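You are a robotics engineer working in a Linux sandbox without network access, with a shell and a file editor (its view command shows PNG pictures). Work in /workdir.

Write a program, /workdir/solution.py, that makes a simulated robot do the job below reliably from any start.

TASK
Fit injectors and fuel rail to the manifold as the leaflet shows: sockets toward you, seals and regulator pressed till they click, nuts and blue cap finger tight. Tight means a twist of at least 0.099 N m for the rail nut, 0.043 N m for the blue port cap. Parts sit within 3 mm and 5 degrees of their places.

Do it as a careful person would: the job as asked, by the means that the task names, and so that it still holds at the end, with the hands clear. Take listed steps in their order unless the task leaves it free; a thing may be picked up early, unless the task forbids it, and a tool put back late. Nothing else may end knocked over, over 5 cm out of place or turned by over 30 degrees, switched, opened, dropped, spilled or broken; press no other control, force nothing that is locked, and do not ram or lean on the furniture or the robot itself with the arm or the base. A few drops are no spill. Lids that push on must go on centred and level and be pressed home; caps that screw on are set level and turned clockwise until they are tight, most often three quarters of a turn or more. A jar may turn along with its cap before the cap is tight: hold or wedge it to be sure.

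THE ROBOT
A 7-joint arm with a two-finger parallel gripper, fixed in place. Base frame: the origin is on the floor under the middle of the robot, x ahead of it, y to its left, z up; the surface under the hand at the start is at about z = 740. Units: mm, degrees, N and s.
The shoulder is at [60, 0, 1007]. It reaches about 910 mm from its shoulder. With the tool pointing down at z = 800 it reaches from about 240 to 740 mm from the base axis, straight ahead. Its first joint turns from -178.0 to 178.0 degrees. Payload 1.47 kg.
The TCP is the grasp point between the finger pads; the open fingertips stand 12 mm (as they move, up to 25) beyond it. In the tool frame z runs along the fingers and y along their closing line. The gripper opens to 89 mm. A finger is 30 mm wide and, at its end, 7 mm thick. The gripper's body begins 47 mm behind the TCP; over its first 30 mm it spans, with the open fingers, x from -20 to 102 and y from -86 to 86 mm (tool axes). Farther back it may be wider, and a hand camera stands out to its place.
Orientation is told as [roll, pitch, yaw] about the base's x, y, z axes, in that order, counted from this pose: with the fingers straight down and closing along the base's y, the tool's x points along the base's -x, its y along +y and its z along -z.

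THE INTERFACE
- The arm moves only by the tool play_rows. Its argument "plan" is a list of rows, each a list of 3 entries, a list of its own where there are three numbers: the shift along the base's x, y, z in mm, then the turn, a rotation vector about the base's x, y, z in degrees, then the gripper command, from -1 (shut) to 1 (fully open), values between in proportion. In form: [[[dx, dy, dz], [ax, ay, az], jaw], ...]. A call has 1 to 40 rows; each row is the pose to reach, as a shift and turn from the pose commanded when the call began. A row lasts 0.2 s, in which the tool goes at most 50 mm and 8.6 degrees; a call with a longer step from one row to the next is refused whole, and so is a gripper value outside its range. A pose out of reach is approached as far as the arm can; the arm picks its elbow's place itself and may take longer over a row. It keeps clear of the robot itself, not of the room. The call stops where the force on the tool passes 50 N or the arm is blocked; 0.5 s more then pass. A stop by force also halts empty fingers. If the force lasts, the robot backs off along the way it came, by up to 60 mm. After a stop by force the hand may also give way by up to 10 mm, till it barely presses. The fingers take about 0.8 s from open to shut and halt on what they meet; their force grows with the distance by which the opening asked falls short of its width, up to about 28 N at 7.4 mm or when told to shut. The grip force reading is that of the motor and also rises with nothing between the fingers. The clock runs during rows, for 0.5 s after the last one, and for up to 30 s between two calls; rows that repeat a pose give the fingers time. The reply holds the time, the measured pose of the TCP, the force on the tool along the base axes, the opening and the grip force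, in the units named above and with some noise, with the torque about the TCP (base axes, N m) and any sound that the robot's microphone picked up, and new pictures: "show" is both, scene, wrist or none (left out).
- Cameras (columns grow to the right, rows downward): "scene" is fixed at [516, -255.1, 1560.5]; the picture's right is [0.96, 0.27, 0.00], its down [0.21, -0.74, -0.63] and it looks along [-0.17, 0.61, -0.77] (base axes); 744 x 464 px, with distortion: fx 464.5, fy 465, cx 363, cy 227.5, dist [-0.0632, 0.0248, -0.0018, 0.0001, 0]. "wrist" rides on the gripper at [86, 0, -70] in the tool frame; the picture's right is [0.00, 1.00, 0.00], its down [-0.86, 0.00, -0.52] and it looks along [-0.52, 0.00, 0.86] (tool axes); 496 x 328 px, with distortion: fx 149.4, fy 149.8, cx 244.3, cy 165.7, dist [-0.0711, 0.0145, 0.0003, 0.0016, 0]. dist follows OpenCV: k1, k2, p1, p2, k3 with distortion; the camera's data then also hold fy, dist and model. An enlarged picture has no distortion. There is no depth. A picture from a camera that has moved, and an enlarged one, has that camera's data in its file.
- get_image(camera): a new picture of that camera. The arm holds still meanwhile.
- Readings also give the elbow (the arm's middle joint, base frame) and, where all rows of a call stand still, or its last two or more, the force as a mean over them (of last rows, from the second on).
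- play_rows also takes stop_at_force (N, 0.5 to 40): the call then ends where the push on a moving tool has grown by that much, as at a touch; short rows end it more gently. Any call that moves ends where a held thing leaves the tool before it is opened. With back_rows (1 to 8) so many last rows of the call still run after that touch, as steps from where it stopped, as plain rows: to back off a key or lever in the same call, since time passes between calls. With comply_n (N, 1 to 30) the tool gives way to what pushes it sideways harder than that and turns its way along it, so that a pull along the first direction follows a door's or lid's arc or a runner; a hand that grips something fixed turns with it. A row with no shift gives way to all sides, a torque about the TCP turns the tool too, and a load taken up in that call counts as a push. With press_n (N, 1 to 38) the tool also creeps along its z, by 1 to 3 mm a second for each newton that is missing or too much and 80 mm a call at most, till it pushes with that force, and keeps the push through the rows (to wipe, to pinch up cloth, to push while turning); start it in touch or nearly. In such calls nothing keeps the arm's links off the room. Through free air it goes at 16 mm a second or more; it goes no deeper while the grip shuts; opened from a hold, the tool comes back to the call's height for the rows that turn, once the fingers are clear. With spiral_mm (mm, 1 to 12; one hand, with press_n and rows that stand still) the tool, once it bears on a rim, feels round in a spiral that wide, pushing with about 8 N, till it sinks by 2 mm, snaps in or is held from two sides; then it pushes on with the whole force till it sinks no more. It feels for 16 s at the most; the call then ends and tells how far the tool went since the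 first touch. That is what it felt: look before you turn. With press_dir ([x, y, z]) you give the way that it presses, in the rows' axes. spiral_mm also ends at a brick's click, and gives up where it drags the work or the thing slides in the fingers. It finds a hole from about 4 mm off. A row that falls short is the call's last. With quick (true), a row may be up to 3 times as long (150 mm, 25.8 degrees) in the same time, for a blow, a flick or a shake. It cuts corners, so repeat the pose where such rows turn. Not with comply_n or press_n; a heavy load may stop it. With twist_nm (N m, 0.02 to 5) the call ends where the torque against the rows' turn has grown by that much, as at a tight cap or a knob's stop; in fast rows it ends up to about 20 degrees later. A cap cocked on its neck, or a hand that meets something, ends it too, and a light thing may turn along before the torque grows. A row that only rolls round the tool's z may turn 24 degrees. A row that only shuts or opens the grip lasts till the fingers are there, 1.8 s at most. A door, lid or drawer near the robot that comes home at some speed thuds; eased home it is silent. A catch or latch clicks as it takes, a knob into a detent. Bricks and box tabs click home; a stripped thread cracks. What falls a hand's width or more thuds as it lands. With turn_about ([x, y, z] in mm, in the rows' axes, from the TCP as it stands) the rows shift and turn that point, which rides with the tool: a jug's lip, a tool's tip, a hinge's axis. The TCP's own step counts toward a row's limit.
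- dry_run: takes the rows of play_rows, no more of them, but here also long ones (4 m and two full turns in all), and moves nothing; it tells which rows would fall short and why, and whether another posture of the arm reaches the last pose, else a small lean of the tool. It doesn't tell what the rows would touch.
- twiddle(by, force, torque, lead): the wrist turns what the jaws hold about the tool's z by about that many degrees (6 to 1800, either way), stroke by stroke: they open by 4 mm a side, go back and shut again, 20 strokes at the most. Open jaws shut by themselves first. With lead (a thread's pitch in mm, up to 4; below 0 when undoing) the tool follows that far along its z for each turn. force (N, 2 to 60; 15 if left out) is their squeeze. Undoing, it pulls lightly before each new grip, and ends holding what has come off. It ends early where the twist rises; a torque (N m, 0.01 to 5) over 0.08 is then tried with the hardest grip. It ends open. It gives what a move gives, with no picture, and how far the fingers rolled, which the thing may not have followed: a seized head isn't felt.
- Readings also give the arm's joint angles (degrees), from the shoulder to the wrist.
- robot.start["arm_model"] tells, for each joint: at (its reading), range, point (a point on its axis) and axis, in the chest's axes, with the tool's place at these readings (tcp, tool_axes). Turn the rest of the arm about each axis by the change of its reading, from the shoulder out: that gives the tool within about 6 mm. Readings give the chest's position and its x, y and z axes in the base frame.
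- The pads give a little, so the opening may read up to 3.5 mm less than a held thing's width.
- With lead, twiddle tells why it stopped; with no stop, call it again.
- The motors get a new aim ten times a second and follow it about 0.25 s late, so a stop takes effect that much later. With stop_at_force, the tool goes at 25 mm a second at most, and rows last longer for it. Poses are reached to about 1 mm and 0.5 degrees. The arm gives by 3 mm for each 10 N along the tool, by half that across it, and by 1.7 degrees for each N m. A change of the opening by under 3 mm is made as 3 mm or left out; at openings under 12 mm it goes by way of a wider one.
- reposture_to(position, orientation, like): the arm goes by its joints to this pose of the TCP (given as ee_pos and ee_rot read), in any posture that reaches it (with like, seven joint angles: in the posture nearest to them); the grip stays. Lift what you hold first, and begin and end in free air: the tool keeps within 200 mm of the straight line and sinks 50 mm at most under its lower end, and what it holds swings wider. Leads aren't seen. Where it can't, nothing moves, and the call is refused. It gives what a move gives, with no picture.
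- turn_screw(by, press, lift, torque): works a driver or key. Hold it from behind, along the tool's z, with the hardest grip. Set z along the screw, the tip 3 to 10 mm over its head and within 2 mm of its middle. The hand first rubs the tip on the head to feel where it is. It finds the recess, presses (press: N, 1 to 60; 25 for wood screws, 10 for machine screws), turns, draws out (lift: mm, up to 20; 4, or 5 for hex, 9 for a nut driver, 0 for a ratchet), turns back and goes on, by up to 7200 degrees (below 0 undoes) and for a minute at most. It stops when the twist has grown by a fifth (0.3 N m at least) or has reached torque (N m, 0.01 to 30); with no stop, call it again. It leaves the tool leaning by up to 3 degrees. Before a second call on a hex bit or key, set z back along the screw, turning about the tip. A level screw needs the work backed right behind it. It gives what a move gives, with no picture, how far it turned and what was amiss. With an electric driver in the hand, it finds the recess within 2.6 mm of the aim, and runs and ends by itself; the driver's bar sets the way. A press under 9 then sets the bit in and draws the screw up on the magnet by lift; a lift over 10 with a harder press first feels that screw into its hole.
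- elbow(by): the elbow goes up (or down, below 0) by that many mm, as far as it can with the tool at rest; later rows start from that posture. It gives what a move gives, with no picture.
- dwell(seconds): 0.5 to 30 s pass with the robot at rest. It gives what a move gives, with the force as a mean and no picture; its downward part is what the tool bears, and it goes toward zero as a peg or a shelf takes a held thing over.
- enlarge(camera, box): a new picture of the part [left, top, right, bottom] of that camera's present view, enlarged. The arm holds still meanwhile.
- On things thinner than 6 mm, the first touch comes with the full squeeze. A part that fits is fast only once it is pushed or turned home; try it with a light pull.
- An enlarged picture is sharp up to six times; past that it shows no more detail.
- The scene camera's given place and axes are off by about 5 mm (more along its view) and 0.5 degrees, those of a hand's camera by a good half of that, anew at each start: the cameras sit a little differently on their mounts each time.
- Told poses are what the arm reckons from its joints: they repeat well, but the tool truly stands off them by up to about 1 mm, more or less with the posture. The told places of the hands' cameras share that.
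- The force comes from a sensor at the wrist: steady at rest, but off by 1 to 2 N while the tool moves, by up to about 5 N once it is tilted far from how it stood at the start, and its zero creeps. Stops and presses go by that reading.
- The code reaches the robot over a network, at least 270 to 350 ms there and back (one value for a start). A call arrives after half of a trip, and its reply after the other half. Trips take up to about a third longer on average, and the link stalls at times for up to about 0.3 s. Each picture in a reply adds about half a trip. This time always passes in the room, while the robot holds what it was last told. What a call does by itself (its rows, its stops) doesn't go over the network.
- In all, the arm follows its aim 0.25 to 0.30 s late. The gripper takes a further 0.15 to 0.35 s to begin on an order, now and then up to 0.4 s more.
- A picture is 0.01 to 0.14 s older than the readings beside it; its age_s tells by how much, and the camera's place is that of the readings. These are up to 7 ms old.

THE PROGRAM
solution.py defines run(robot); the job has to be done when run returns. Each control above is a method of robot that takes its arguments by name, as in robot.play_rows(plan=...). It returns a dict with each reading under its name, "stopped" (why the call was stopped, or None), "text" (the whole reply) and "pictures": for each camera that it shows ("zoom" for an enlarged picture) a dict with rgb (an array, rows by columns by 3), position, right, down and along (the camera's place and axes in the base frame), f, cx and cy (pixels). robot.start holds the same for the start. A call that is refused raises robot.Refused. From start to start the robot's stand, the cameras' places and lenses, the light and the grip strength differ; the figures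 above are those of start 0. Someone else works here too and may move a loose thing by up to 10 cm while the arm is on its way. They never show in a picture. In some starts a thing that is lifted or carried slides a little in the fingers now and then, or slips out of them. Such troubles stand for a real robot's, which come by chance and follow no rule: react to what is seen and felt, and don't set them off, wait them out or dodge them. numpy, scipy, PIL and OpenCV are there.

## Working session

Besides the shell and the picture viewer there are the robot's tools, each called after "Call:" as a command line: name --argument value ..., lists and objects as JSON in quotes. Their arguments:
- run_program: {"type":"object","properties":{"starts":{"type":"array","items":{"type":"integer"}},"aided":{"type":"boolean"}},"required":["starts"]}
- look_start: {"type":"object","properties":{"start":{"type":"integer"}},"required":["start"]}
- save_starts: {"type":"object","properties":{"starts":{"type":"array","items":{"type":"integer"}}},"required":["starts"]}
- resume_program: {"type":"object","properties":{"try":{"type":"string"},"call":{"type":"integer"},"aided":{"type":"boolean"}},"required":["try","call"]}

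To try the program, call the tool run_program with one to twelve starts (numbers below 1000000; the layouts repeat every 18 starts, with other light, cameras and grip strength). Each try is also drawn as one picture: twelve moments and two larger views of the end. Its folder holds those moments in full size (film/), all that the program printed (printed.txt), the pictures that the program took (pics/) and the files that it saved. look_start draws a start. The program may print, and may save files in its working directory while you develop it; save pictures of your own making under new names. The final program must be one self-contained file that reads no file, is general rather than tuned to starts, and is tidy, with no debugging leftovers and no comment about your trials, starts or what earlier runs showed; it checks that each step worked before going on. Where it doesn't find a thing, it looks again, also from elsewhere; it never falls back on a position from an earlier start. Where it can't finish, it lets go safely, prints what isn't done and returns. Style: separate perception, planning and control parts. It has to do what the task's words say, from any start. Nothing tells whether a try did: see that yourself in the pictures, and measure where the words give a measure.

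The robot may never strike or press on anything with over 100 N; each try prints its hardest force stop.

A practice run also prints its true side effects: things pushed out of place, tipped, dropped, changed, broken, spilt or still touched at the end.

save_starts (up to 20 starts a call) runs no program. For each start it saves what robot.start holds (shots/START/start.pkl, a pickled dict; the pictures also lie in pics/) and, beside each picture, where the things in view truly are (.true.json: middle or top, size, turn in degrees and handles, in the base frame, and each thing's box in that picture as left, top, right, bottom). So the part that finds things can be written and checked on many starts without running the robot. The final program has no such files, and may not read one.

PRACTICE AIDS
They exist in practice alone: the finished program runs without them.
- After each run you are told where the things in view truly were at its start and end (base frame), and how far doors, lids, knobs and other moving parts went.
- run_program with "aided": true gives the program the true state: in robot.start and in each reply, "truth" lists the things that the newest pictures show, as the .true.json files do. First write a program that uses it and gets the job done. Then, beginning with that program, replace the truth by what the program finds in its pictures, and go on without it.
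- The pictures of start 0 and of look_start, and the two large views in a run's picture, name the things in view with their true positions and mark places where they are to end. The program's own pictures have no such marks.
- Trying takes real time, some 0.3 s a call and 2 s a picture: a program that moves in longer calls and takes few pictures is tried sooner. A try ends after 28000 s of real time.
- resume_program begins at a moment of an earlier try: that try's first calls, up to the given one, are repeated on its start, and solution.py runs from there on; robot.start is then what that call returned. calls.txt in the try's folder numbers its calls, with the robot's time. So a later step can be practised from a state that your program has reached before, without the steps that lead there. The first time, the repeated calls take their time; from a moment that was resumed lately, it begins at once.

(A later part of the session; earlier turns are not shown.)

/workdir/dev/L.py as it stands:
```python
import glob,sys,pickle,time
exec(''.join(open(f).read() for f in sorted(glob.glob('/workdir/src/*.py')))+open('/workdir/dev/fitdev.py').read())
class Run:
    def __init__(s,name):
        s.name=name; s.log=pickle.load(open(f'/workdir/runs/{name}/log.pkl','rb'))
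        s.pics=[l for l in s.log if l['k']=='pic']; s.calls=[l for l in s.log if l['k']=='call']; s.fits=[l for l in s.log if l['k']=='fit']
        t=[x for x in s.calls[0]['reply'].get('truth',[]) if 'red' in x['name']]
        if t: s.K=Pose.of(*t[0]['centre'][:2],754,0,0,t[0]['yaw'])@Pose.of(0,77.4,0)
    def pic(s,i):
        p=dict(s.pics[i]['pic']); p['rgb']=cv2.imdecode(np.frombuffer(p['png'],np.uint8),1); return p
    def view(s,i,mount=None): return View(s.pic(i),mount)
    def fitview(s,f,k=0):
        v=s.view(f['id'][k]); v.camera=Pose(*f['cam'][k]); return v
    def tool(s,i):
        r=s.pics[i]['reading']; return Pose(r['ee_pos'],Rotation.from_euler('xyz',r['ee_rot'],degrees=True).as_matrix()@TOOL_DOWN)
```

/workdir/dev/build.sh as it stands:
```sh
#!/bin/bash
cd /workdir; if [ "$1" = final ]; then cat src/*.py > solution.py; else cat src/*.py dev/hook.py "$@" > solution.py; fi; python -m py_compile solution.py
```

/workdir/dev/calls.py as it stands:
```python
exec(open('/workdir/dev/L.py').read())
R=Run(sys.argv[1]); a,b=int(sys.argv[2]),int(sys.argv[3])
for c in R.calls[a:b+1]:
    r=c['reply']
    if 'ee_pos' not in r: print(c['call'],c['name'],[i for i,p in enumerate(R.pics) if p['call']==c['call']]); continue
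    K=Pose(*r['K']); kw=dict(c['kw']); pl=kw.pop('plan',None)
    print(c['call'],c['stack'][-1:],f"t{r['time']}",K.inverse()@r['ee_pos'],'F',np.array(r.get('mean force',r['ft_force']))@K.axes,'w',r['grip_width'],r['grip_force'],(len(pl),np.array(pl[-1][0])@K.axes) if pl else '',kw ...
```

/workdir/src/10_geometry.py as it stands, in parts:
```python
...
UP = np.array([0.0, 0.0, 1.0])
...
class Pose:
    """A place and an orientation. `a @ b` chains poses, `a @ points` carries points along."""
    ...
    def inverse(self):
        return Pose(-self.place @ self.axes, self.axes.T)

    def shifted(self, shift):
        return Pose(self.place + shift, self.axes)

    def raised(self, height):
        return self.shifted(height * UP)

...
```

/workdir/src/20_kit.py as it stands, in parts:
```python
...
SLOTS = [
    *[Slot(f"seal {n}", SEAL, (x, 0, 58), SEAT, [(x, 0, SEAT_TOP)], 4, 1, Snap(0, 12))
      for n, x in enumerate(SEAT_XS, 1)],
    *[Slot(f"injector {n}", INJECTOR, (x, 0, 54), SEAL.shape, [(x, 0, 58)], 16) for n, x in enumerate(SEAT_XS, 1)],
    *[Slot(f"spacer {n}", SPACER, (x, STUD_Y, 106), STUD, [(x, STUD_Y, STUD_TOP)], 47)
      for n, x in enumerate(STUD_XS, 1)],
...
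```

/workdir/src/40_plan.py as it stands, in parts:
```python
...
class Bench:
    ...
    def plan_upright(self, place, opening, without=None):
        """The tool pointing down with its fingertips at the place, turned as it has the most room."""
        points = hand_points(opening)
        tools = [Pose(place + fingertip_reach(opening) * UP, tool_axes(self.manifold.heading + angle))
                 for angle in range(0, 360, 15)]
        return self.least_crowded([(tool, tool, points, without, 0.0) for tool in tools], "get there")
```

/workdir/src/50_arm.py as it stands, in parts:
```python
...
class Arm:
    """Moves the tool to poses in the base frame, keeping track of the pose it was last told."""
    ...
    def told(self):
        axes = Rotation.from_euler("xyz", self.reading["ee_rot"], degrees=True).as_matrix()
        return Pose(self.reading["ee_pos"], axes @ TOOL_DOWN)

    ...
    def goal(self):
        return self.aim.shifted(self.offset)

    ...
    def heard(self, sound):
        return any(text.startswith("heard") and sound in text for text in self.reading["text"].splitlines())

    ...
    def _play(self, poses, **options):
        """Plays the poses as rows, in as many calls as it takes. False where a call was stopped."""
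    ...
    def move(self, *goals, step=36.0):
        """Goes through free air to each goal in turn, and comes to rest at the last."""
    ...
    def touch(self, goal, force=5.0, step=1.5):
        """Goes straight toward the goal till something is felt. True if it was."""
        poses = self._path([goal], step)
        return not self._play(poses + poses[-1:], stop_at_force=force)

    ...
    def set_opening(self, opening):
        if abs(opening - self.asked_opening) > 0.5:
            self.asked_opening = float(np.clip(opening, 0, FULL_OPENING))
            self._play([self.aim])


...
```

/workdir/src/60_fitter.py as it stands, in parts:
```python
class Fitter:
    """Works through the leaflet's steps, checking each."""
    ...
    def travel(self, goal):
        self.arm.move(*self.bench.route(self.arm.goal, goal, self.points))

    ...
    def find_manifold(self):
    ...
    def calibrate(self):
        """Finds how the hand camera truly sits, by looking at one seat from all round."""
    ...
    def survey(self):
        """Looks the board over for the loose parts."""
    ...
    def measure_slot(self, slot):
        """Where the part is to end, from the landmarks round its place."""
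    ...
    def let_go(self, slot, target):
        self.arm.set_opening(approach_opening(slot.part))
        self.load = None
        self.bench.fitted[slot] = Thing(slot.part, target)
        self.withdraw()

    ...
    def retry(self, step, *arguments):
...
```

```bash
cd /workdir; ls; ls runs; cat dev/fitdev.py dev/plan_test.py dev/mont.py
```

```text
__pycache__
an.py
dev
pics
runs
shots
solution.py
src
start0
v
002_start0
003_start2
004_start0
005_start0
006_start0
007_start0
008_start0
009_start0
010_start0
011_start0
012_start0
013_start0
013_start1
013_start10
013_start13
013_start15
013_start16
013_start2
013_start3
013_start5
013_start6
013_start7
013_start8
014_start6
015_start1
015_start6
016_start0
016_start1
016_start2
016_start3
016_start4
016_start5
016_start6
016_start7
016_start8
016_start9
import sys,pickle; sys.path.insert(0,'/workdir/dev')
from mont import mont
import numpy as np
np.set_printoptions(suppress=True,precision=2,linewidth=200)
def load(run): return pickle.load(open(f'/workdir/runs/{run}/log.pkl','rb'))
def overlay(view,shape,pose,up=2,half=None,blocked=None,gamma=.65):
    im=cv2.resize(view.rgb,None,fx=up,fy=up,interpolation=cv2.INTER_CUBIC)
    im=np.clip((im/255.)**gamma*280,0,255).astype(np.uint8)
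    pts,px,n=projected_outline(view,shape,pose,blocked)
    if len(px):
        off,ok=nearest_edges(view,px,n,2.0)
        for u,o,k in zip(px,off,ok):
            c=tuple(int(round(x)) for x in (u+.5)*up-.5); cv2.rectangle(im,c,(c[0]+(up>1),c[1]+(up>1)),(0,255,0) if k and abs(o)<1 else (255,0,255),-1)
        if half:
            u=np.clip((((px.min(0)+px.max(0))/2+.5)*up).astype(int),0,im.shape[1::-1]); im=np.pad(im,((half,half),(half,half),(0,0))); im=im[u[1]:u[1]+2*half,u[0]:u[0]+2*half]
    elif half: im=im[:2*half,:2*half]
    return im
def fit_dims(make,x0,obs,sig=1.0,iters=4,free=(1,1,0,0,0,0)):
    """obs: list of (view,pose); fits dims x with per-view pose freedom (by alternation with joint GN)"""
    x=np.array(x0,float); poses=[p for v,p in obs]; free=np.array(free)>0; nf=free.sum()
    for it in range(iters):
        sh=make(*x); J=[];r=[]
        pert=[make(*(x+0.02*np.eye(len(x))[k])) for k in range(len(x))]
        for i,((v,_),p) in enumerate(zip(obs,poses)):
            eye=p.inverse()@v.camera.place
            pts,px,n=projected_outline(v,sh,p); ins=v.shows(px,4); pts,px,n=pts[ins],px[ins],n[ins]
            off,ok=nearest_edges(v,px,n,3 if it<2 else 2)
            from scipy.spatial import cKDTree
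            Jx=[]
            for s2 in pert:
                allp=joined(s2.edges+[c for so in s2.solids for c in so.curves(eye)])[0]
                d,j=cKDTree(allp).query(pts); dd=((v.project(p@allp[j])-px)*n).sum(1)/0.02; dd[d>0.1]=0; Jx.append(dd)
            Jp=np.zeros((len(pts),nf*len(obs)))
            for a,k in enumerate(np.where(free)[0]): Jp[:,nf*i+a]=((v.project(p@Pose.of(*0.01*np.eye(6)[k])@pts)-px)*n).sum(1)/0.01
            J.append(np.c_[np.array(Jx).T,Jp][ok]); r.append(off[ok])
        J=np.concatenate(J); r=np.concatenate(r); d=np.zeros(J.shape[1])
        for _ in range(8):
            w=1/(1+((r-J@d)/0.6)**2); d=np.linalg.solve(J.T@(J*w[:,None])+np.eye(len(d))*2/sig**2,J.T@(w*r))
        x=x+d[:len(x)]
        for i in range(len(obs)):
            e=np.zeros(6); e[free]=d[len(x)+nf*i:len(x)+nf*(i+1)]; poses[i]=poses[i]@Pose.of(*e)
    print('dims',x.round(2).tolist(),'res',np.median(abs(r)).round(2),len(r)); return x,poses
exec(open('/workdir/dev/L.py').read())
TR={SEAL:[(-207,-49+50*i) for i in range(4)],INJECTOR:[(-264,-49+50*i) for i in range(4)],SPACER:[(205,50),(205,100)],NUT:[(207,-49),(207,1)],RAIL:[(0,-90.7)],REGULATOR:[(262,75)],CAP:[(258,-15)]}
for x,y,yaw in ((442,333,-61),(342,233,-61),(371,-112,-106)):
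    K=Pose.of(x,y,754,0,0,yaw)@Pose.of(0,77.4,0); B=Bench(K); t0=time.time(); out=[]
    B.loose=[Thing(p,K@Pose.of(*q,p.stand)) for p in TR for q in TR[p]]
    for slot in SLOTS:
        p=slot.part; th=min([t for t in B.loose if t.part is p],key=lambda t:np.linalg.norm(t.pose.place[:2]))
        try:
            up=B.plan_upright(K@slot.home+(p.grip_height+4)*UP,approach_opening(p))
            h,pi=B.plan_grip(th,isinstance(slot.fastening,Thread)); g=grip_pose(th,h,pi); B.loose.remove(th)
            if not p.keyed: th.pose=Pose(th.pose.place,turn((h-90)*UP))
            load=Thing(p,g.inverse()@th.pose); tg=B.plan_setting(K@Pose(slot.home),slot.rest,load); tool=tg@load.pose.inverse()
            r=B.route(g,tool.raised(slot.entry+16),hand_points(p.width,load))
            gap=B.crowding(tool@hand_points(approach_opening(p)))[0]
            B.fitted[slot]=Thing(p,tg)
            out.append(f"{slot.name}: g{wrapped(h-yaw):.0f}/{pi} s{wrapped(tool.heading-yaw):.0f} gap{gap:.1f}")
        except Mishap as e: out.append(slot.name+str(e))
    print(' | '.join(out),time.time()-t0)
import sys,pickle,numpy as np,cv2,re
def mont(ims,cols,out="/workdir/v/m.png",tags=None,scale=1):
    h=max(i.shape[0] for i in ims); w=max(i.shape[1] for i in ims)
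    rows=(len(ims)+cols-1)//cols
    M=np.zeros((rows*h,cols*w,3),np.uint8)
    for k,i in enumerate(ims):
        i=np.ascontiguousarray(i).copy()
        if tags: cv2.putText(i,tags[k],(3,13),0,0.45,(255,255,0),1)
        M[k//cols*h:k//cols*h+i.shape[0],k%cols*w:k%cols*w+i.shape[1]]=i
    if scale!=1: M=cv2.resize(M,None,fx=scale,fy=scale,interpolation=cv2.INTER_AREA if scale<1 else cv2.INTER_CUBIC)
    cv2.imwrite(out,M[...,::-1])
if __name__=='__main__':
    L=pickle.load(open(sys.argv[1]+'/log.pkl','rb'))
    pat=sys.argv[2] if len(sys.argv)>2 else '.'
    idx=[i for i,l in enumerate(L) if re.search(pat,l['tag'])]
    mont([L[i]['pic']['rgb'] for i in idx],int(sys.argv[3]) if len(sys.argv)>3 else 3,'/workdir/v/m.png',[f"{i} {L[i]['tag']}" for i in idx],float(sys.argv[4]) if len(sys.argv)>4 else 1)
```

```bash
cd /workdir; python dev/calls.py 016_start0 55 70 90; echo; python dev/calls.py 016_start7 112 126 90
```

```text
55 [] t119.8 [-124.36    3.15  144.38] F [-0.09  0.05  0.1 ] w 34.4 0.1 (5, array([ 0.  ,  0.  , 51.88]))   
56 ['press_home'] t121.5 [-124.36    3.15  144.18] F [-0.25  0.19  0.07] w 0.0 21.2 (1, array([0., 0., 0.]))   
57 ['press_home'] t128.4 [-124.52    0.16   99.78] F [-0.26  0.14  0.1 ] w 0.0 20.7 (29, array([ -0.55,  -2.42, -44.79]))   
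58 ['press_home'] t130.4 [-124.9     0.71   96.78] F [-0.43  0.46  0.6 ] w 0.0 21.2 (8, array([-0.08,  0.03, -9.09])) {'stop_at_force': 5.0} stopped in row 6: the force on the tool changed by as much as was asked; the commanded pos 
59 ['press_home'] t131.9 [-124.94    0.84   96.48] F [ 0.62 -1.74  5.36] w 0.0 21.0 (3, array([-0.06,  0.11, -3.5 ]))   
60 ['press_home'] t133.4 [-124.94    0.84   96.28] F [ 0.5  -2.23  9.99] w 0.0 21.2 (3, array([ 0.31, -0.66, -3.5 ]))   
61 ['press_home'] t134.8 [-124.86    1.6    96.38] F [ 1.91 -2.79 16.84] w 0.0 21.9 (3, array([ 0.27, -0.83, -3.5 ]))   
62 ['press_home'] t136.3 [-124.78    1.55   96.28] F [ 1.78 -4.04 21.26] w 0.0 21.1 (3, array([ 0.76, -1.03, -3.5 ]))   
63 ['press_home'] t137.8 [-124.79    1.33   96.08] F [ 2.02 -5.52 27.47] w 0.0 20.8 (3, array([ 0.72, -1.46, -3.5 ]))   
64 ['press_home'] t139.4 [-124.55    0.52   95.68] F [ 1.88 -4.71 30.76] w 0.0 20.8 (3, array([ 0.8 , -1.98, -3.5 ]))   
65 ['press_home'] t140.9 [-124.51    0.38   95.58] F [ 1.6  -4.1  35.09] w 0.0 21.2 (3, array([ 0.75, -1.7 , -3.5 ]))   
66 ['press_home'] t142.4 [-124.02    0.23   94.38] F [ 1.65 -5.24 40.07] w 0.0 21.5 (3, array([ 0.65, -1.49, -3.5 ]))  stopped in row 3: the force on the tool passed its limit at 89 N (the readings are from af ['heard: snap']
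67 ['press_home'] t144.0 [-125.94    0.48  100.68] F [-0.53  0.29 -0.2 ] w 0.0 20.9 (3, array([-0.8 ,  0.03,  7.04]))   
68 ['examine'] t148.5 [-125.7   -85.82  122.78] F [-0.35  0.32  0.31] w 0.0 21.4 (18, array([  0.28, -86.06,  22.19]))   
69 enlarge [24]
70 ['examine'] t151.6 [-125.05    0.22  150.58] F [-0.43  0.67  0.06] w 0.0 20.7 (8, array([ 0.09, 85.75, 27.88]))   

112 ['pick_up'] t237.6 [-206.13   49.74   31.43] F [-0.13 -0.23  0.53] w 19.2 3.0 (1, array([0., 0., 0.]))   
113 ['pick_up'] t239.5 [-206.28   49.25   50.93] F [-0.18  0.1  -0.1 ] w 19.2 2.3 (5, array([ 0.,  0., 20.]))   
114 ['set_in'] t246.4 [ 42.33  -0.56 109.43] F [-0.11 -0.4   0.2 ] w 22.1 12.7 (26, array([248.93, -49.82,  58.69]))   
115 enlarge [38]
116 ['set_in'] t248.5 [41.91 -0.9  97.43] F [-0.13  0.18  0.  ] w 22.1 12.1 (3, array([ -0.56,  -0.33, -11.69]))   
117 ['set_in'] t250.4 [42.   -0.94 91.53] F [-0.23 -0.21  0.2 ] w 22.1 13.9 (6, array([-0.  , -0.02, -9.88])) {'stop_at_force': 5.0} stopped in row 6: the force on the tool changed by as much as was asked; the commanded pos 
118 [] t251.9 [42.   -0.94 91.53] F [-0.16 -0.29  0.15] w 34.1 0.1 (1, array([0., 0., 0.]))   
119 [] t253.6 [ 42.09  -0.77 131.13] F [-0.15 -0.26  0.1 ] w 34.1 0.0 (4, array([ 0. ,  0. , 39.4]))   
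120 ['press_home'] t255.2 [ 42.14  -0.68 131.13] F [-0.15 -0.27 -0.02] w 0.0 21.7 (1, array([0., 0., 0.]))   
121 ['press_home'] t257.5 [ 41.93  -0.45 101.03] F [ 0.04 -0.14  0.1 ] w 0.0 21.2 (6, array([ -0.08,   0.31, -29.98]))   
122 ['press_home'] t259.9 [41.95 -0.   96.33] F [-0.24 -0.44  0.9 ] w 0.0 21.8 (8, array([ 0.  , -0.04, -9.01])) {'stop_at_force': 5.0} stopped in row 8: the force on the tool changed by as much as was asked; the commanded pos 
123 ['press_home'] t261.1 [42.87  1.66 96.73] F [ 4.36  0.03 16.66] w 0.0 20.7 (3, array([-0.1 , -0.11, -3.5 ]))  stopped in row 3: the force on the tool passed its limit at 50 N (the readings are from af ['heard: snap']
124 ['press_home'] t262.9 [ 41.36  -0.02 103.43] F [-0.19 -0.35  0.1 ] w 0.0 21.2 (3, array([-0.93, -2.25,  6.27]))   
125 ['examine'] t265.4 [ 41.71 -86.47 124.73] F [-0.1  -0.37  0.06] w 0.0 21.5 (8, array([  0.14, -86.14,  21.89]))   
126 enlarge [39]
```

```bash
cd /workdir; cat > dev/snaps.py <<'E'
exec(open('/workdir/dev/L.py').read())
for name in sys.argv[1:]:
    R=Run(name); cs=[c for c in R.calls if 'ee_pos' in c['reply']]
    for i,c in enumerate(cs):
        r=c['reply']
        if 'snap' in ''.join(l for l in r['text'].split('\n') if l.startswith('heard')):
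            K=Pose(*r['K']); p=cs[i-1]['reply']; f=lambda r: np.array(r.get('mean force',r['ft_force']))@K.axes
            print(name,c['call'],c['stack'][-1:],'z',(K.inverse()@p['ee_pos']),(K.inverse()@r['ee_pos']),'F',f(p),f(r),(r['stopped'] or '')[:70])
E
python dev/snaps.py 016_start{0,1,2,3,5,6,7,8,9} 015_start1 015_start6; python - <<'E'
exec(open('/workdir/dev/L.py').read())
R=Run('016_start7'); print(R.calls[123]['reply']['text'][:1500]); print(R.calls[122]['reply']['text'][:1500])
E
```

```text
016_start0 66 ['press_home'] z [-124.51    0.38   95.58] [-124.02    0.23   94.38] F [ 1.6  -4.1  35.09] [ 1.65 -5.24 40.07] stopped in row 3: the force on the tool passed its limit at 89 N (the 
016_start0 112 ['press_home'] z [-41.7    0.71  94.78] [-41.52   0.62  93.68] F [ 0.69 -4.42 23.43] [ 1.87 -4.91 27.36] 
016_start0 139 ['press_home'] z [42.61  0.45 99.88] [42.59  0.01 94.48] F [-0.38  0.55  0.3 ] [-0.48  0.38  0.3 ] stopped in row 6: the force on the tool changed by as much as was aske
016_start1 62 ['press_home'] z [-125.28   -0.89   95.41] [-124.92   -1.41   94.51] F [ 1.64 -3.64 18.17] [ 0.81 -4.4  22.33] 
016_start1 92 ['press_home'] z [-41.05  -0.82  95.31] [-41.27  -1.51  94.51] F [ 0.52 -5.07 14.54] [ 0.96 -4.11 18.08] 
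016_start1 124 ['press_home'] z [42.19 -0.93 95.51] [42.46 -1.16 94.41] F [-1.22 -4.98 25.7 ] [-0.94 -4.8  29.64] 
016_start1 156 ['press_home'] z [127.    -0.7   95.21] [126.98  -1.01  94.21] F [-1.59 -4.89 25.83] [-2.42 -4.61 29.96] 
016_start2 59 ['press_home'] z [-126.35   -0.06   95.2 ] [-126.24   -0.69   94.2 ] F [ 0.7  -2.86 10.3 ] [ 0.88 -3.28 13.78] 
016_start2 90 ['press_home'] z [-41.63  -1.26  95.  ] [-41.78  -1.74  94.3 ] F [ 0.68 -3.93 15.33] [ 0.46 -4.27 19.66] 
016_start2 121 ['press_home'] z [42.24 -0.27 95.  ] [42.35 -0.9  94.3 ] F [-0.14 -4.43 15.2 ] [-0.73 -4.07 18.91] 
016_start2 154 ['press_home'] z [126.12  -1.34  95.2 ] [126.47  -1.53  94.1 ] F [-1.32 -4.41 24.92] [-0.66 -3.19 28.01] 
016_start3 62 ['press_home'] z [-127.04    0.31   95.36] [-127.02   -0.27   94.46] F [ 1.88 -5.01 23.39] [ 2.21 -4.57 27.17] 
016_start3 92 ['press_home'] z [-42.94   0.11  95.56] [-42.74  -0.35  94.76] F [ 0.71 -3.45 10.67] [ 0.19 -4.14 13.9 ] 
016_start3 124 ['press_home'] z [41.89  0.42 95.56] [41.87 -0.03 94.46] F [ 0.04 -6.21 20.77] [-0.28 -3.07 22.17] 
016_start3 155 ['press_home'] z [124.96   0.44  95.46] [124.89  -0.32  94.66] F [-0.46 -4.96 14.8 ] [-0.68 -4.85 18.82] 
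016_start5 65 ['press_home'] z [-124.51   -0.     95.04] [-124.4    -0.63   94.24] F [ 1.56 -3.74 28.09] [ 2.01 -3.54 31.04] 
016_start5 95 ['press_home'] z [-40.9    0.32  95.24] [-41.03   0.28  94.54] F [ 1.77 -3.32 11.1 ] [ 1.71 -3.38 14.42] 
016_start5 125 ['press_home'] z [43.06  0.22 95.34] [43.23 -0.1  94.54] F [ 1.23 -3.78 11.66] [ 1.03 -4.77 15.67] 
016_start5 156 ['press_home'] z [126.71   0.19  95.34] [126.61  -0.21  94.34] F [-0.05 -5.59 17.54] [ 0.94 -4.35 22.18] 
016_start6 62 ['press_home'] z [-126.95    0.32   94.84] [-126.66   -0.41   93.84] F [ 1.4  -2.69 21.85] [ 1.25 -4.47 25.42] 
016_start6 93 ['press_home'] z [-41.83  -1.04  94.84] [-41.84  -1.27  94.04] F [ 1.07 -4.52 14.12] [ 0.7  -4.65 17.92] 
016_start6 125 ['press_home'] z [41.85 -0.47 95.04] [41.65 -0.82 93.94] F [ 0.63 -5.58 20.41] [ 0.17 -2.99 22.54] 
016_start7 60 ['press_home'] z [-125.85    0.03   95.93] [-125.97   -0.59   94.93] F [ 0.28 -1.46  6.41] [ 1.31 -3.87 11.14] 
016_start7 95 ['press_home'] z [-40.94   0.08  95.93] [-40.78  -0.24  95.03] F [ 1.43 -4.09 12.82] [ 0.99 -4.73 16.66] 
016_start7 123 ['press_home'] z [41.95 -0.   96.33] [42.87  1.66 96.73] F [-0.24 -0.44  0.9 ] [ 4.36  0.03 16.66] stopped in row 3: the force on the tool passed its limit at 50 N (the 
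016_start7 153 ['press_home'] z [126.96  -0.8   95.83] [126.95  -1.03  94.93] F [-0.61 -4.06 12.92] [-0.79 -6.   17.16] 
016_start8 63 ['press_home'] z [-126.04    0.32   95.78] [-125.85   -0.35   94.68] F [ 2.23 -5.47 24.98] [ 1.85 -4.22 28.22] 
016_start8 92 ['press_home'] z [-41.02  -0.86  96.08] [-40.91  -1.25  94.88] F [ 0.74 -1.03  5.52] [ 1.37 -4.75 12.73] 
016_start8 124 ['press_home'] z [42.32  1.21 95.68] [42.44  1.14 94.88] F [-0.79 -4.58 24.97] [-0.44 -4.56 29.18] 
016_start8 156 ['press_home'] z [126.94  -0.41  95.48] [126.79  -0.97  94.88] F [-1.89 -5.43 25.34] [-1.66 -4.4  28.23] 
016_start9 61 ['press_home'] z [-125.72    1.22   95.39] [-125.53    0.32   94.29] F [ 0.44 -3.58 10.96] [ 1.04 -4.54 14.12] 
016_start9 92 ['press_home'] z [-41.69   0.47  95.29] [-41.7    0.24  94.39] F [ 0.32 -4.71 16.33] [ 0.14 -3.8  20.94] 
016_start9 124 ['press_home'] z [42.23  1.37 95.09] [42.53  1.09 94.19] F [-0.62 -3.73 22.48] [-0.46 -4.35 26.42] 
016_start9 155 ['press_home'] z [126.87   1.3   95.19] [126.96   1.26  94.19] F [-1.2  -2.05 16.6 ] [-1.22 -5.36 23.72] 
015_start1 63 ['press_home'] z [-125.46   -0.27   95.35] [-125.2    -0.82   94.45] F [ 1.6  -3.5  17.95] [ 1.01 -4.84 21.78] 
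015_start1 94 ['press_home'] z [-41.39  -0.41  95.35] [-41.28  -0.8   94.45] F [ 0.59 -4.51 14.12] [ 1.05 -3.77 17.64] 
015_start1 127 ['press_home'] z [42.64 -1.92 95.25] [42.68 -2.43 94.25] F [ 0.63 -3.77 23.57] [-0.82 -4.58 29.65] 
time: 261.1
ee_pos: [433.3, 235.3, 849.3]
ee_rot: [0.1, 0.1, -166.1]
ft_force: [-0.5, 0.2, -0.1]
mean force: [2.13, -3.8, 16.66]
torque: [-0.05, -0.08, -0.01]
grip_width: 0.0
grip_force: 20.7
joint angles: [36.5, 4.6, -4.3, 132.6, 0.3, 42.7, 18.2]
elbow: [123.0, 42.0, 1295.1]
joints allow a turn about the tool's z of: [160.0, -190.0]
chest position: [0.0, -0.0, 1007.1]
chest axes: [[1.0, 0.0, 0.0], [0.0, 1.0, 0.0], [0.0, 0.0, 1.0]]
heard: snap
stops so far: 1, the hardest at 50 N
stopped in row 3: the force on the tool passed its limit at 50 N (the readings are from after the stop); the commanded pose is now the measured one
time: 259.9
ee_pos: [431.4, 235.3, 848.9]
ee_rot: [-0.1, -0.1, -166.1]
ft_force: [-0.5, 0.0, 0.9]
torque: [-0.03, -0.06, 0.0]
grip_width: 0.0
grip_force: 21.8
joint angles: [36.5, 4.4, -4.3, 132.9, 0.6, 42.7, 18.0]
elbow: [122.0, 40.9, 1294.9]
joints allow a turn about the tool's z of: [160.0, -190.0]
chest position: [0.0, -0.0, 1007.1]
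chest axes: [[1.0, 0.0, 0.0], [0.0, 1.0, 0.0], [0.0, 0.0, 1.0]]
stopped in row 8: the force on the tool changed by as much as was asked; the commanded pose now lies on the row's line, as far along as the tool got
```

```bash
cd /workdir; python dev/calls.py 016_start5 50 67 30; cat runs/016_start5/calls.txt | sed -n 54,60p
```

```text
50 ['set_in'] t107.4 [-124.47    0.09  108.74] F [0.06 0.31 0.  ] w 20.6 7.1 (23, array([81.  , 49.99, 58.29]))   
51 enlarge [23]
52 ['set_in'] t109.4 [-123.74    0.37   97.04] F [-0.04  0.14 -0.1 ] w 21.3 9.3 (3, array([  0.38,   0.25, -11.78]))   
53 ['set_in'] t111.7 [-124.54    0.36   90.24] F [-0.05 -0.09  0.6 ] w 21.3 10.0 (7, array([ -0.17,  -0.09, -10.05])) {'stop_at_force': 5.0} stopped in row 7: the force on 
54 [] t113.1 [-124.46    0.31   90.24] F [-0.03  0.15  0.01] w 33.9 0.1 (1, array([0., 0., 0.]))   
55 [] t114.8 [-124.26    0.66  130.94] F [ 0.05  0.09 -0.1 ] w 33.9 0.1 (4, array([ 0.  ,  0.  , 40.77]))   
56 ['press_home'] t116.4 [-124.35    0.71  130.84] F [-0.07  0.16 -0.22] w 0.0 23.0 (1, array([0., 0., 0.]))   
57 ['press_home'] t123.2 [-124.47   -0.14  100.14] F [-0.05 -0.09 -0.2 ] w 0.0 22.4 (29, array([ -0.06,  -0.47, -31.1 ]))   
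58 ['press_home'] t125.5 [-124.64    0.18   95.84] F [-0.23 -0.21  0.6 ] w 0.0 21.8 (8, array([-0.01,  0.03, -9.06])) {'stop_at_force': 5.0} stopped in row 7: the force on 
59 ['press_home'] t126.9 [-124.82    0.28   95.74] F [ 0.87 -1.8   4.94] w 0.0 22.0 (3, array([-0.06, -0.04, -3.5 ]))   
60 ['press_home'] t128.4 [-124.9     0.33   95.64] F [ 1.58 -3.37 10.66] w 0.0 21.5 (3, array([ 0.32, -0.6 , -3.5 ]))   
61 ['press_home'] t129.8 [-124.95    0.24   95.54] F [ 2.6  -3.61 14.59] w 0.0 22.2 (3, array([ 0.57, -1.15, -3.5 ]))   
62 ['press_home'] t131.2 [-124.82    0.06   95.44] F [ 2.13 -3.51 19.15] w 0.0 21.9 (3, array([ 0.93, -1.23, -3.5 ]))   
63 ['press_home'] t132.6 [-124.74    0.01   95.44] F [ 2.11 -3.9  23.28] w 0.0 22.1 (3, array([ 0.76, -1.2 , -3.5 ]))   
64 ['press_home'] t134.1 [-124.51   -0.     95.04] F [ 1.56 -3.74 28.09] w 0.0 22.0 (3, array([ 0.76, -1.33, -3.5 ]))   
65 ['press_home'] t135.5 [-124.4    -0.63   94.24] F [ 2.01 -3.54 31.04] w 0.0 22.1 (3, array([ 0.56, -1.28, -3.5 ]))   ['heard: snap']
66 ['press_home'] t137.9 [-124.75   -0.22  101.94] F [-0.05 -0.09 -0.2 ] w 0.0 23.2 (8, array([-3.73,  6.62, 30.55]))   
67 ['examine'] t142.6 [-124.42  -85.89  123.64] F [-0.03  0.06 -0.1 ] w 0.0 22.7 (19, array([  0.05, -85.95,  21.99]))   
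54 113.1 s play_rows
55 114.8 s play_rows
56 116.4 s play_rows
57 123.2 s play_rows
58 125.5 s play_rows
59 126.9 s play_rows
60 128.4 s play_rows
```

```bash
cd /workdir; cat > dev/x3.py <<'E'

def _run(robot):
    arm=Arm(robot); arm.asked_opening=0
    top=arm.told; rng=np.random.default_rng(1)
    for k in range(14):
        arm.move(top.raised(2),step=5); zero=arm.force
        arm.touch(top.raised(-7)); z0=arm.told.place[2]; snapped=arm.heard('snap'); f=0
        for i in range(30):
            if snapped: break
            force=arm.force-zero; f=force[2]
            if f>40: break
            shift=arm.GIVE_ACROSS*force; shift[2]=-rng.uniform(2,3.5)
            free=arm._play([arm.aim.shifted(shift)]*3,stop_at_force=14)
            snapped=arm.heard('snap')
            if not free: break
        print(k,'snap',snapped,'f before',round(f,1),'after',(arm.force-zero)[2].round(1),'dz',round(arm.told.place[2]-z0,1),(arm.reading['stopped'] or '')[:70])
        arm.move(top.raised(6),step=5); arm.set_opening(34); arm.move(top.raised(-6.5),step=5); arm.set_opening(0)
        w=arm.opening; zero=arm.force; best=0
        for i in range(10):
            z=arm.told.place[2]; arm._play([arm.aim.raised(3)]*3); best=min(best,(arm.force-zero)[2])
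            if arm.told.place[2]-top.place[2]>-4: break
        print('   pull w',w,'most',round(best,1),'z',round(arm.told.place[2]-top.place[2],1),'w',arm.opening,[l for l in arm.reading['text'].split('\n') if l.startswith('heard')])
        arm.aim=arm.told; arm.set_opening(34); arm.move(top.raised(6),step=5); arm.set_opening(0)
E
dev/build.sh dev/x3.py
```

```text
(no output)
```

Call:
resume_program --try "016_start5" --call 58

```text
start 5: the program ran to its end; ended at 566 s after 291 calls; force stops 0; side effects: none; picture: runs/017_start5/film.png
truly, at the start (base frame, mm): yellow injector middle [234.0, 575.0, 790.0], turned -61.0 degrees; yellow injector middle [277.0, 599.0, 790.0], turned -61.0 degrees; yellow injector middle [321.0, 624.0, 790.0], turned -61.0 degrees; yellow injector middle [365.0, 648.0, 790.0], turned -61.0 degrees; rail spacer middle [554.0, 216.0, 769.0], turned -61.0 degrees; rail spacer middle [597.0, 240.0, 769.0], turned -61.0 degrees; red fuel rail middle [342.0, 333.0, 777.0], turned -61.0 degrees; black injector seal middle [267.0, 529.0, 760.0], turned -61.0 degrees; black injector seal middle [311.0, 553.0, 760.0], turned -61.0 degrees; black injector seal middle [354.0, 577.0, 760.0], turned -61.0 degrees; black injector seal middle [398.0, 601.0, 760.0], turned -61.0 degrees; rail nut middle [467.0, 166.0, 759.0], turned -61.0 degrees; rail nut middle [511.0, 190.0, 759.0], turned -61.0 degrees; pressure regulator middle [603.0, 178.0, 780.0], turned -61.0 degrees; blue port cap middle [522.0, 138.0, 761.0], turned -61.0 degrees; inlet manifold middle [437.0, 386.0, 830.0], turned -61.0 degrees
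truly, at the end (base frame, mm): yellow injector middle [234.0, 575.0, 790.0], turned -61.0 degrees; yellow injector middle [277.0, 600.0, 790.0], turned -61.0 degrees; yellow injector middle [321.0, 624.0, 790.0], turned -61.0 degrees; yellow injector middle [365.0, 648.0, 790.0], turned -61.0 degrees; rail spacer middle [554.0, 216.0, 769.0], turned -61.0 degrees; rail spacer middle [597.0, 240.0, 769.0], turned -61.0 degrees; red fuel rail middle [342.0, 333.0, 777.0], turned -61.0 degrees; black injector seal middle [350.0, 481.0, 819.0], turned -105.0 degrees; black injector seal middle [311.0, 553.0, 760.0], turned -61.0 degrees; black injector seal middle [355.0, 577.0, 760.0], turned -61.0 degrees; black injector seal middle [398.0, 601.0, 760.0], turned -61.0 degrees; rail nut middle [467.0, 166.0, 759.0], turned -61.0 degrees; rail nut middle [511.0, 190.0, 759.0], turned -61.0 degrees; pressure regulator middle [603.0, 178.0, 780.0], turned -61.0 degrees; blue port cap middle [522.0, 138.0, 761.0], turned -61.0 degrees; inlet manifold middle [437.0, 386.0, 830.0], turned -61.0 degrees
0 snap True f before 27.0 after 28.0 dz -1.7 
   pull w 22.0 most -14.5 z 5.4 w 22.0 ['heard: pop']
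1 snap True f before 23.6 after 26.8 dz -1.3 
   pull w 22.0 most -13.4 z 3.0 w 22.0 ['heard: pop']
2 snap True f before 28.1 after 30.3 dz -1.4 
   pull w 22.0 most -15.1 z 5.7 w 22.0 ['heard: pop']
3 snap True f before 27.2 after 31.5 dz -1.2 
   pull w 22.0 most -15.6 z 5.8 w 22.0 ['heard: pop']
4 snap True f before 24.8 after 28.6 dz -1.7 
   pull w 22.0 most -15.1 z 5.7 w 22.0 ['heard: pop']
5 snap True f before 24.6 after 28.6 dz -1.6 
   pull w 22.0 most -13.2 z 2.3 w 22.0 ['heard: pop']
6 snap True f before 29.3 after 33.1 dz -1.2 
   pull w 22.0 most -13.0 z 2.9 w 22.0 ['heard: pop']
7 snap True f before 28.1 after 30.6 dz -1.7 
   pull w 22.0 most -15.5 z 5.6 w 22.0 ['heard: pop']
8 snap True f before 26.9 after 28.4 dz -1.5 
   pull w 22.0 most -15.8 z 5.9 w 22.0 ['heard: pop']
9 snap True f before 28.1 after 29.6 dz -1.7 
   pull w 21.7 most -4.8 z -0.8 w 21.7 ['heard: pop']
10 snap True f before 27.7 after 29.2 dz -1.7 
   pull w 21.7 most -7.0 z -0.6 w 21.7 ['heard: pop']
11 snap True f before 27.1 after 29.1 dz -1.8 
   pull w 21.3 most -11.8 z 2.9 w 21.3 ['heard: pop']
12 snap True f before 29.6 after 31.6 dz -1.6 
   pull w 21.3 most -10.6 z 2.7 w 21.3 ['heard: pop']
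13 snap True f before 28.2 after 29.7 dz -1.4 
   pull w 21.7 most -4.5 z -0.4 w 21.7 ['heard: pop']
```

```bash
cd /workdir; cat > dev/x3.py <<'E'

def _press(arm,rng,top):
    zero=arm.force
    arm.touch(arm.goal.raised(-12)); z0=arm.told.place[2]; snapped=arm.heard('snap'); f=0
    for i in range(30):
        if snapped: break
        force=arm.force-zero; f=force[2]
        if f>38: break
        shift=arm.GIVE_ACROSS*force; shift[2]=-rng.uniform(2,3.5)
        free=arm._play([arm.aim.shifted(shift)]*3,stop_at_force=14)
        snapped=arm.heard('snap')
        if not free: break
    st=arm.reading['stopped'] or ''
    return f"{'S' if snapped else 'n'}{f:.0f}/{arm.told.place[2]-z0:.1f}"+('' if not st or i==0 and f==0 else '!'+(re.findall(r'at (\d+) N',st) or ['14+'])[0])
def _run(robot):
    F=Fitter(robot); arm=F.arm; rng=np.random.default_rng(1)
    F.find_manifold(); F.calibrate(); F.survey(); slot=SLOTS[0]
    target=F.measure_slot(slot); F.retry(F.bring,slot,target); F.let_go(slot,target)
    arm.set_opening(0)
    top=F.bench.plan_upright(target@(13*UP),0,F.bench.fitted[slot]); F.travel(top.raised(6))
    A=[];B=[]
    def pull():
        zero=arm.force
        for i in range(10):
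            arm._play([arm.aim.raised(3)]*3)
            if arm.heard('pop') or arm.told.place[2]-top.place[2]>-3: break
        arm.aim=arm.told
    try:
      for k in range(16):
        arm.move(top.raised(3),step=5); A.append(_press(arm,rng,top))
        arm.move(top.raised(6),step=5); arm.set_opening(34); arm.move(top.raised(-5.5),step=5); arm.set_opening(0); pull()
        arm.move(top.raised(-3),step=5); B.append(_press(arm,rng,top))
        arm.move(arm.pose); arm.set_opening(34); arm.move(top.raised(-5.5),step=5); arm.set_opening(0); pull()
        arm.move(top.raised(-4),step=5); arm.set_opening(34); arm.move(top.raised(6),step=5); arm.set_opening(0)
    finally: print('A',*A); print('B',*B)
E
dev/build.sh dev/x3.py
```

```text
(no output)
```

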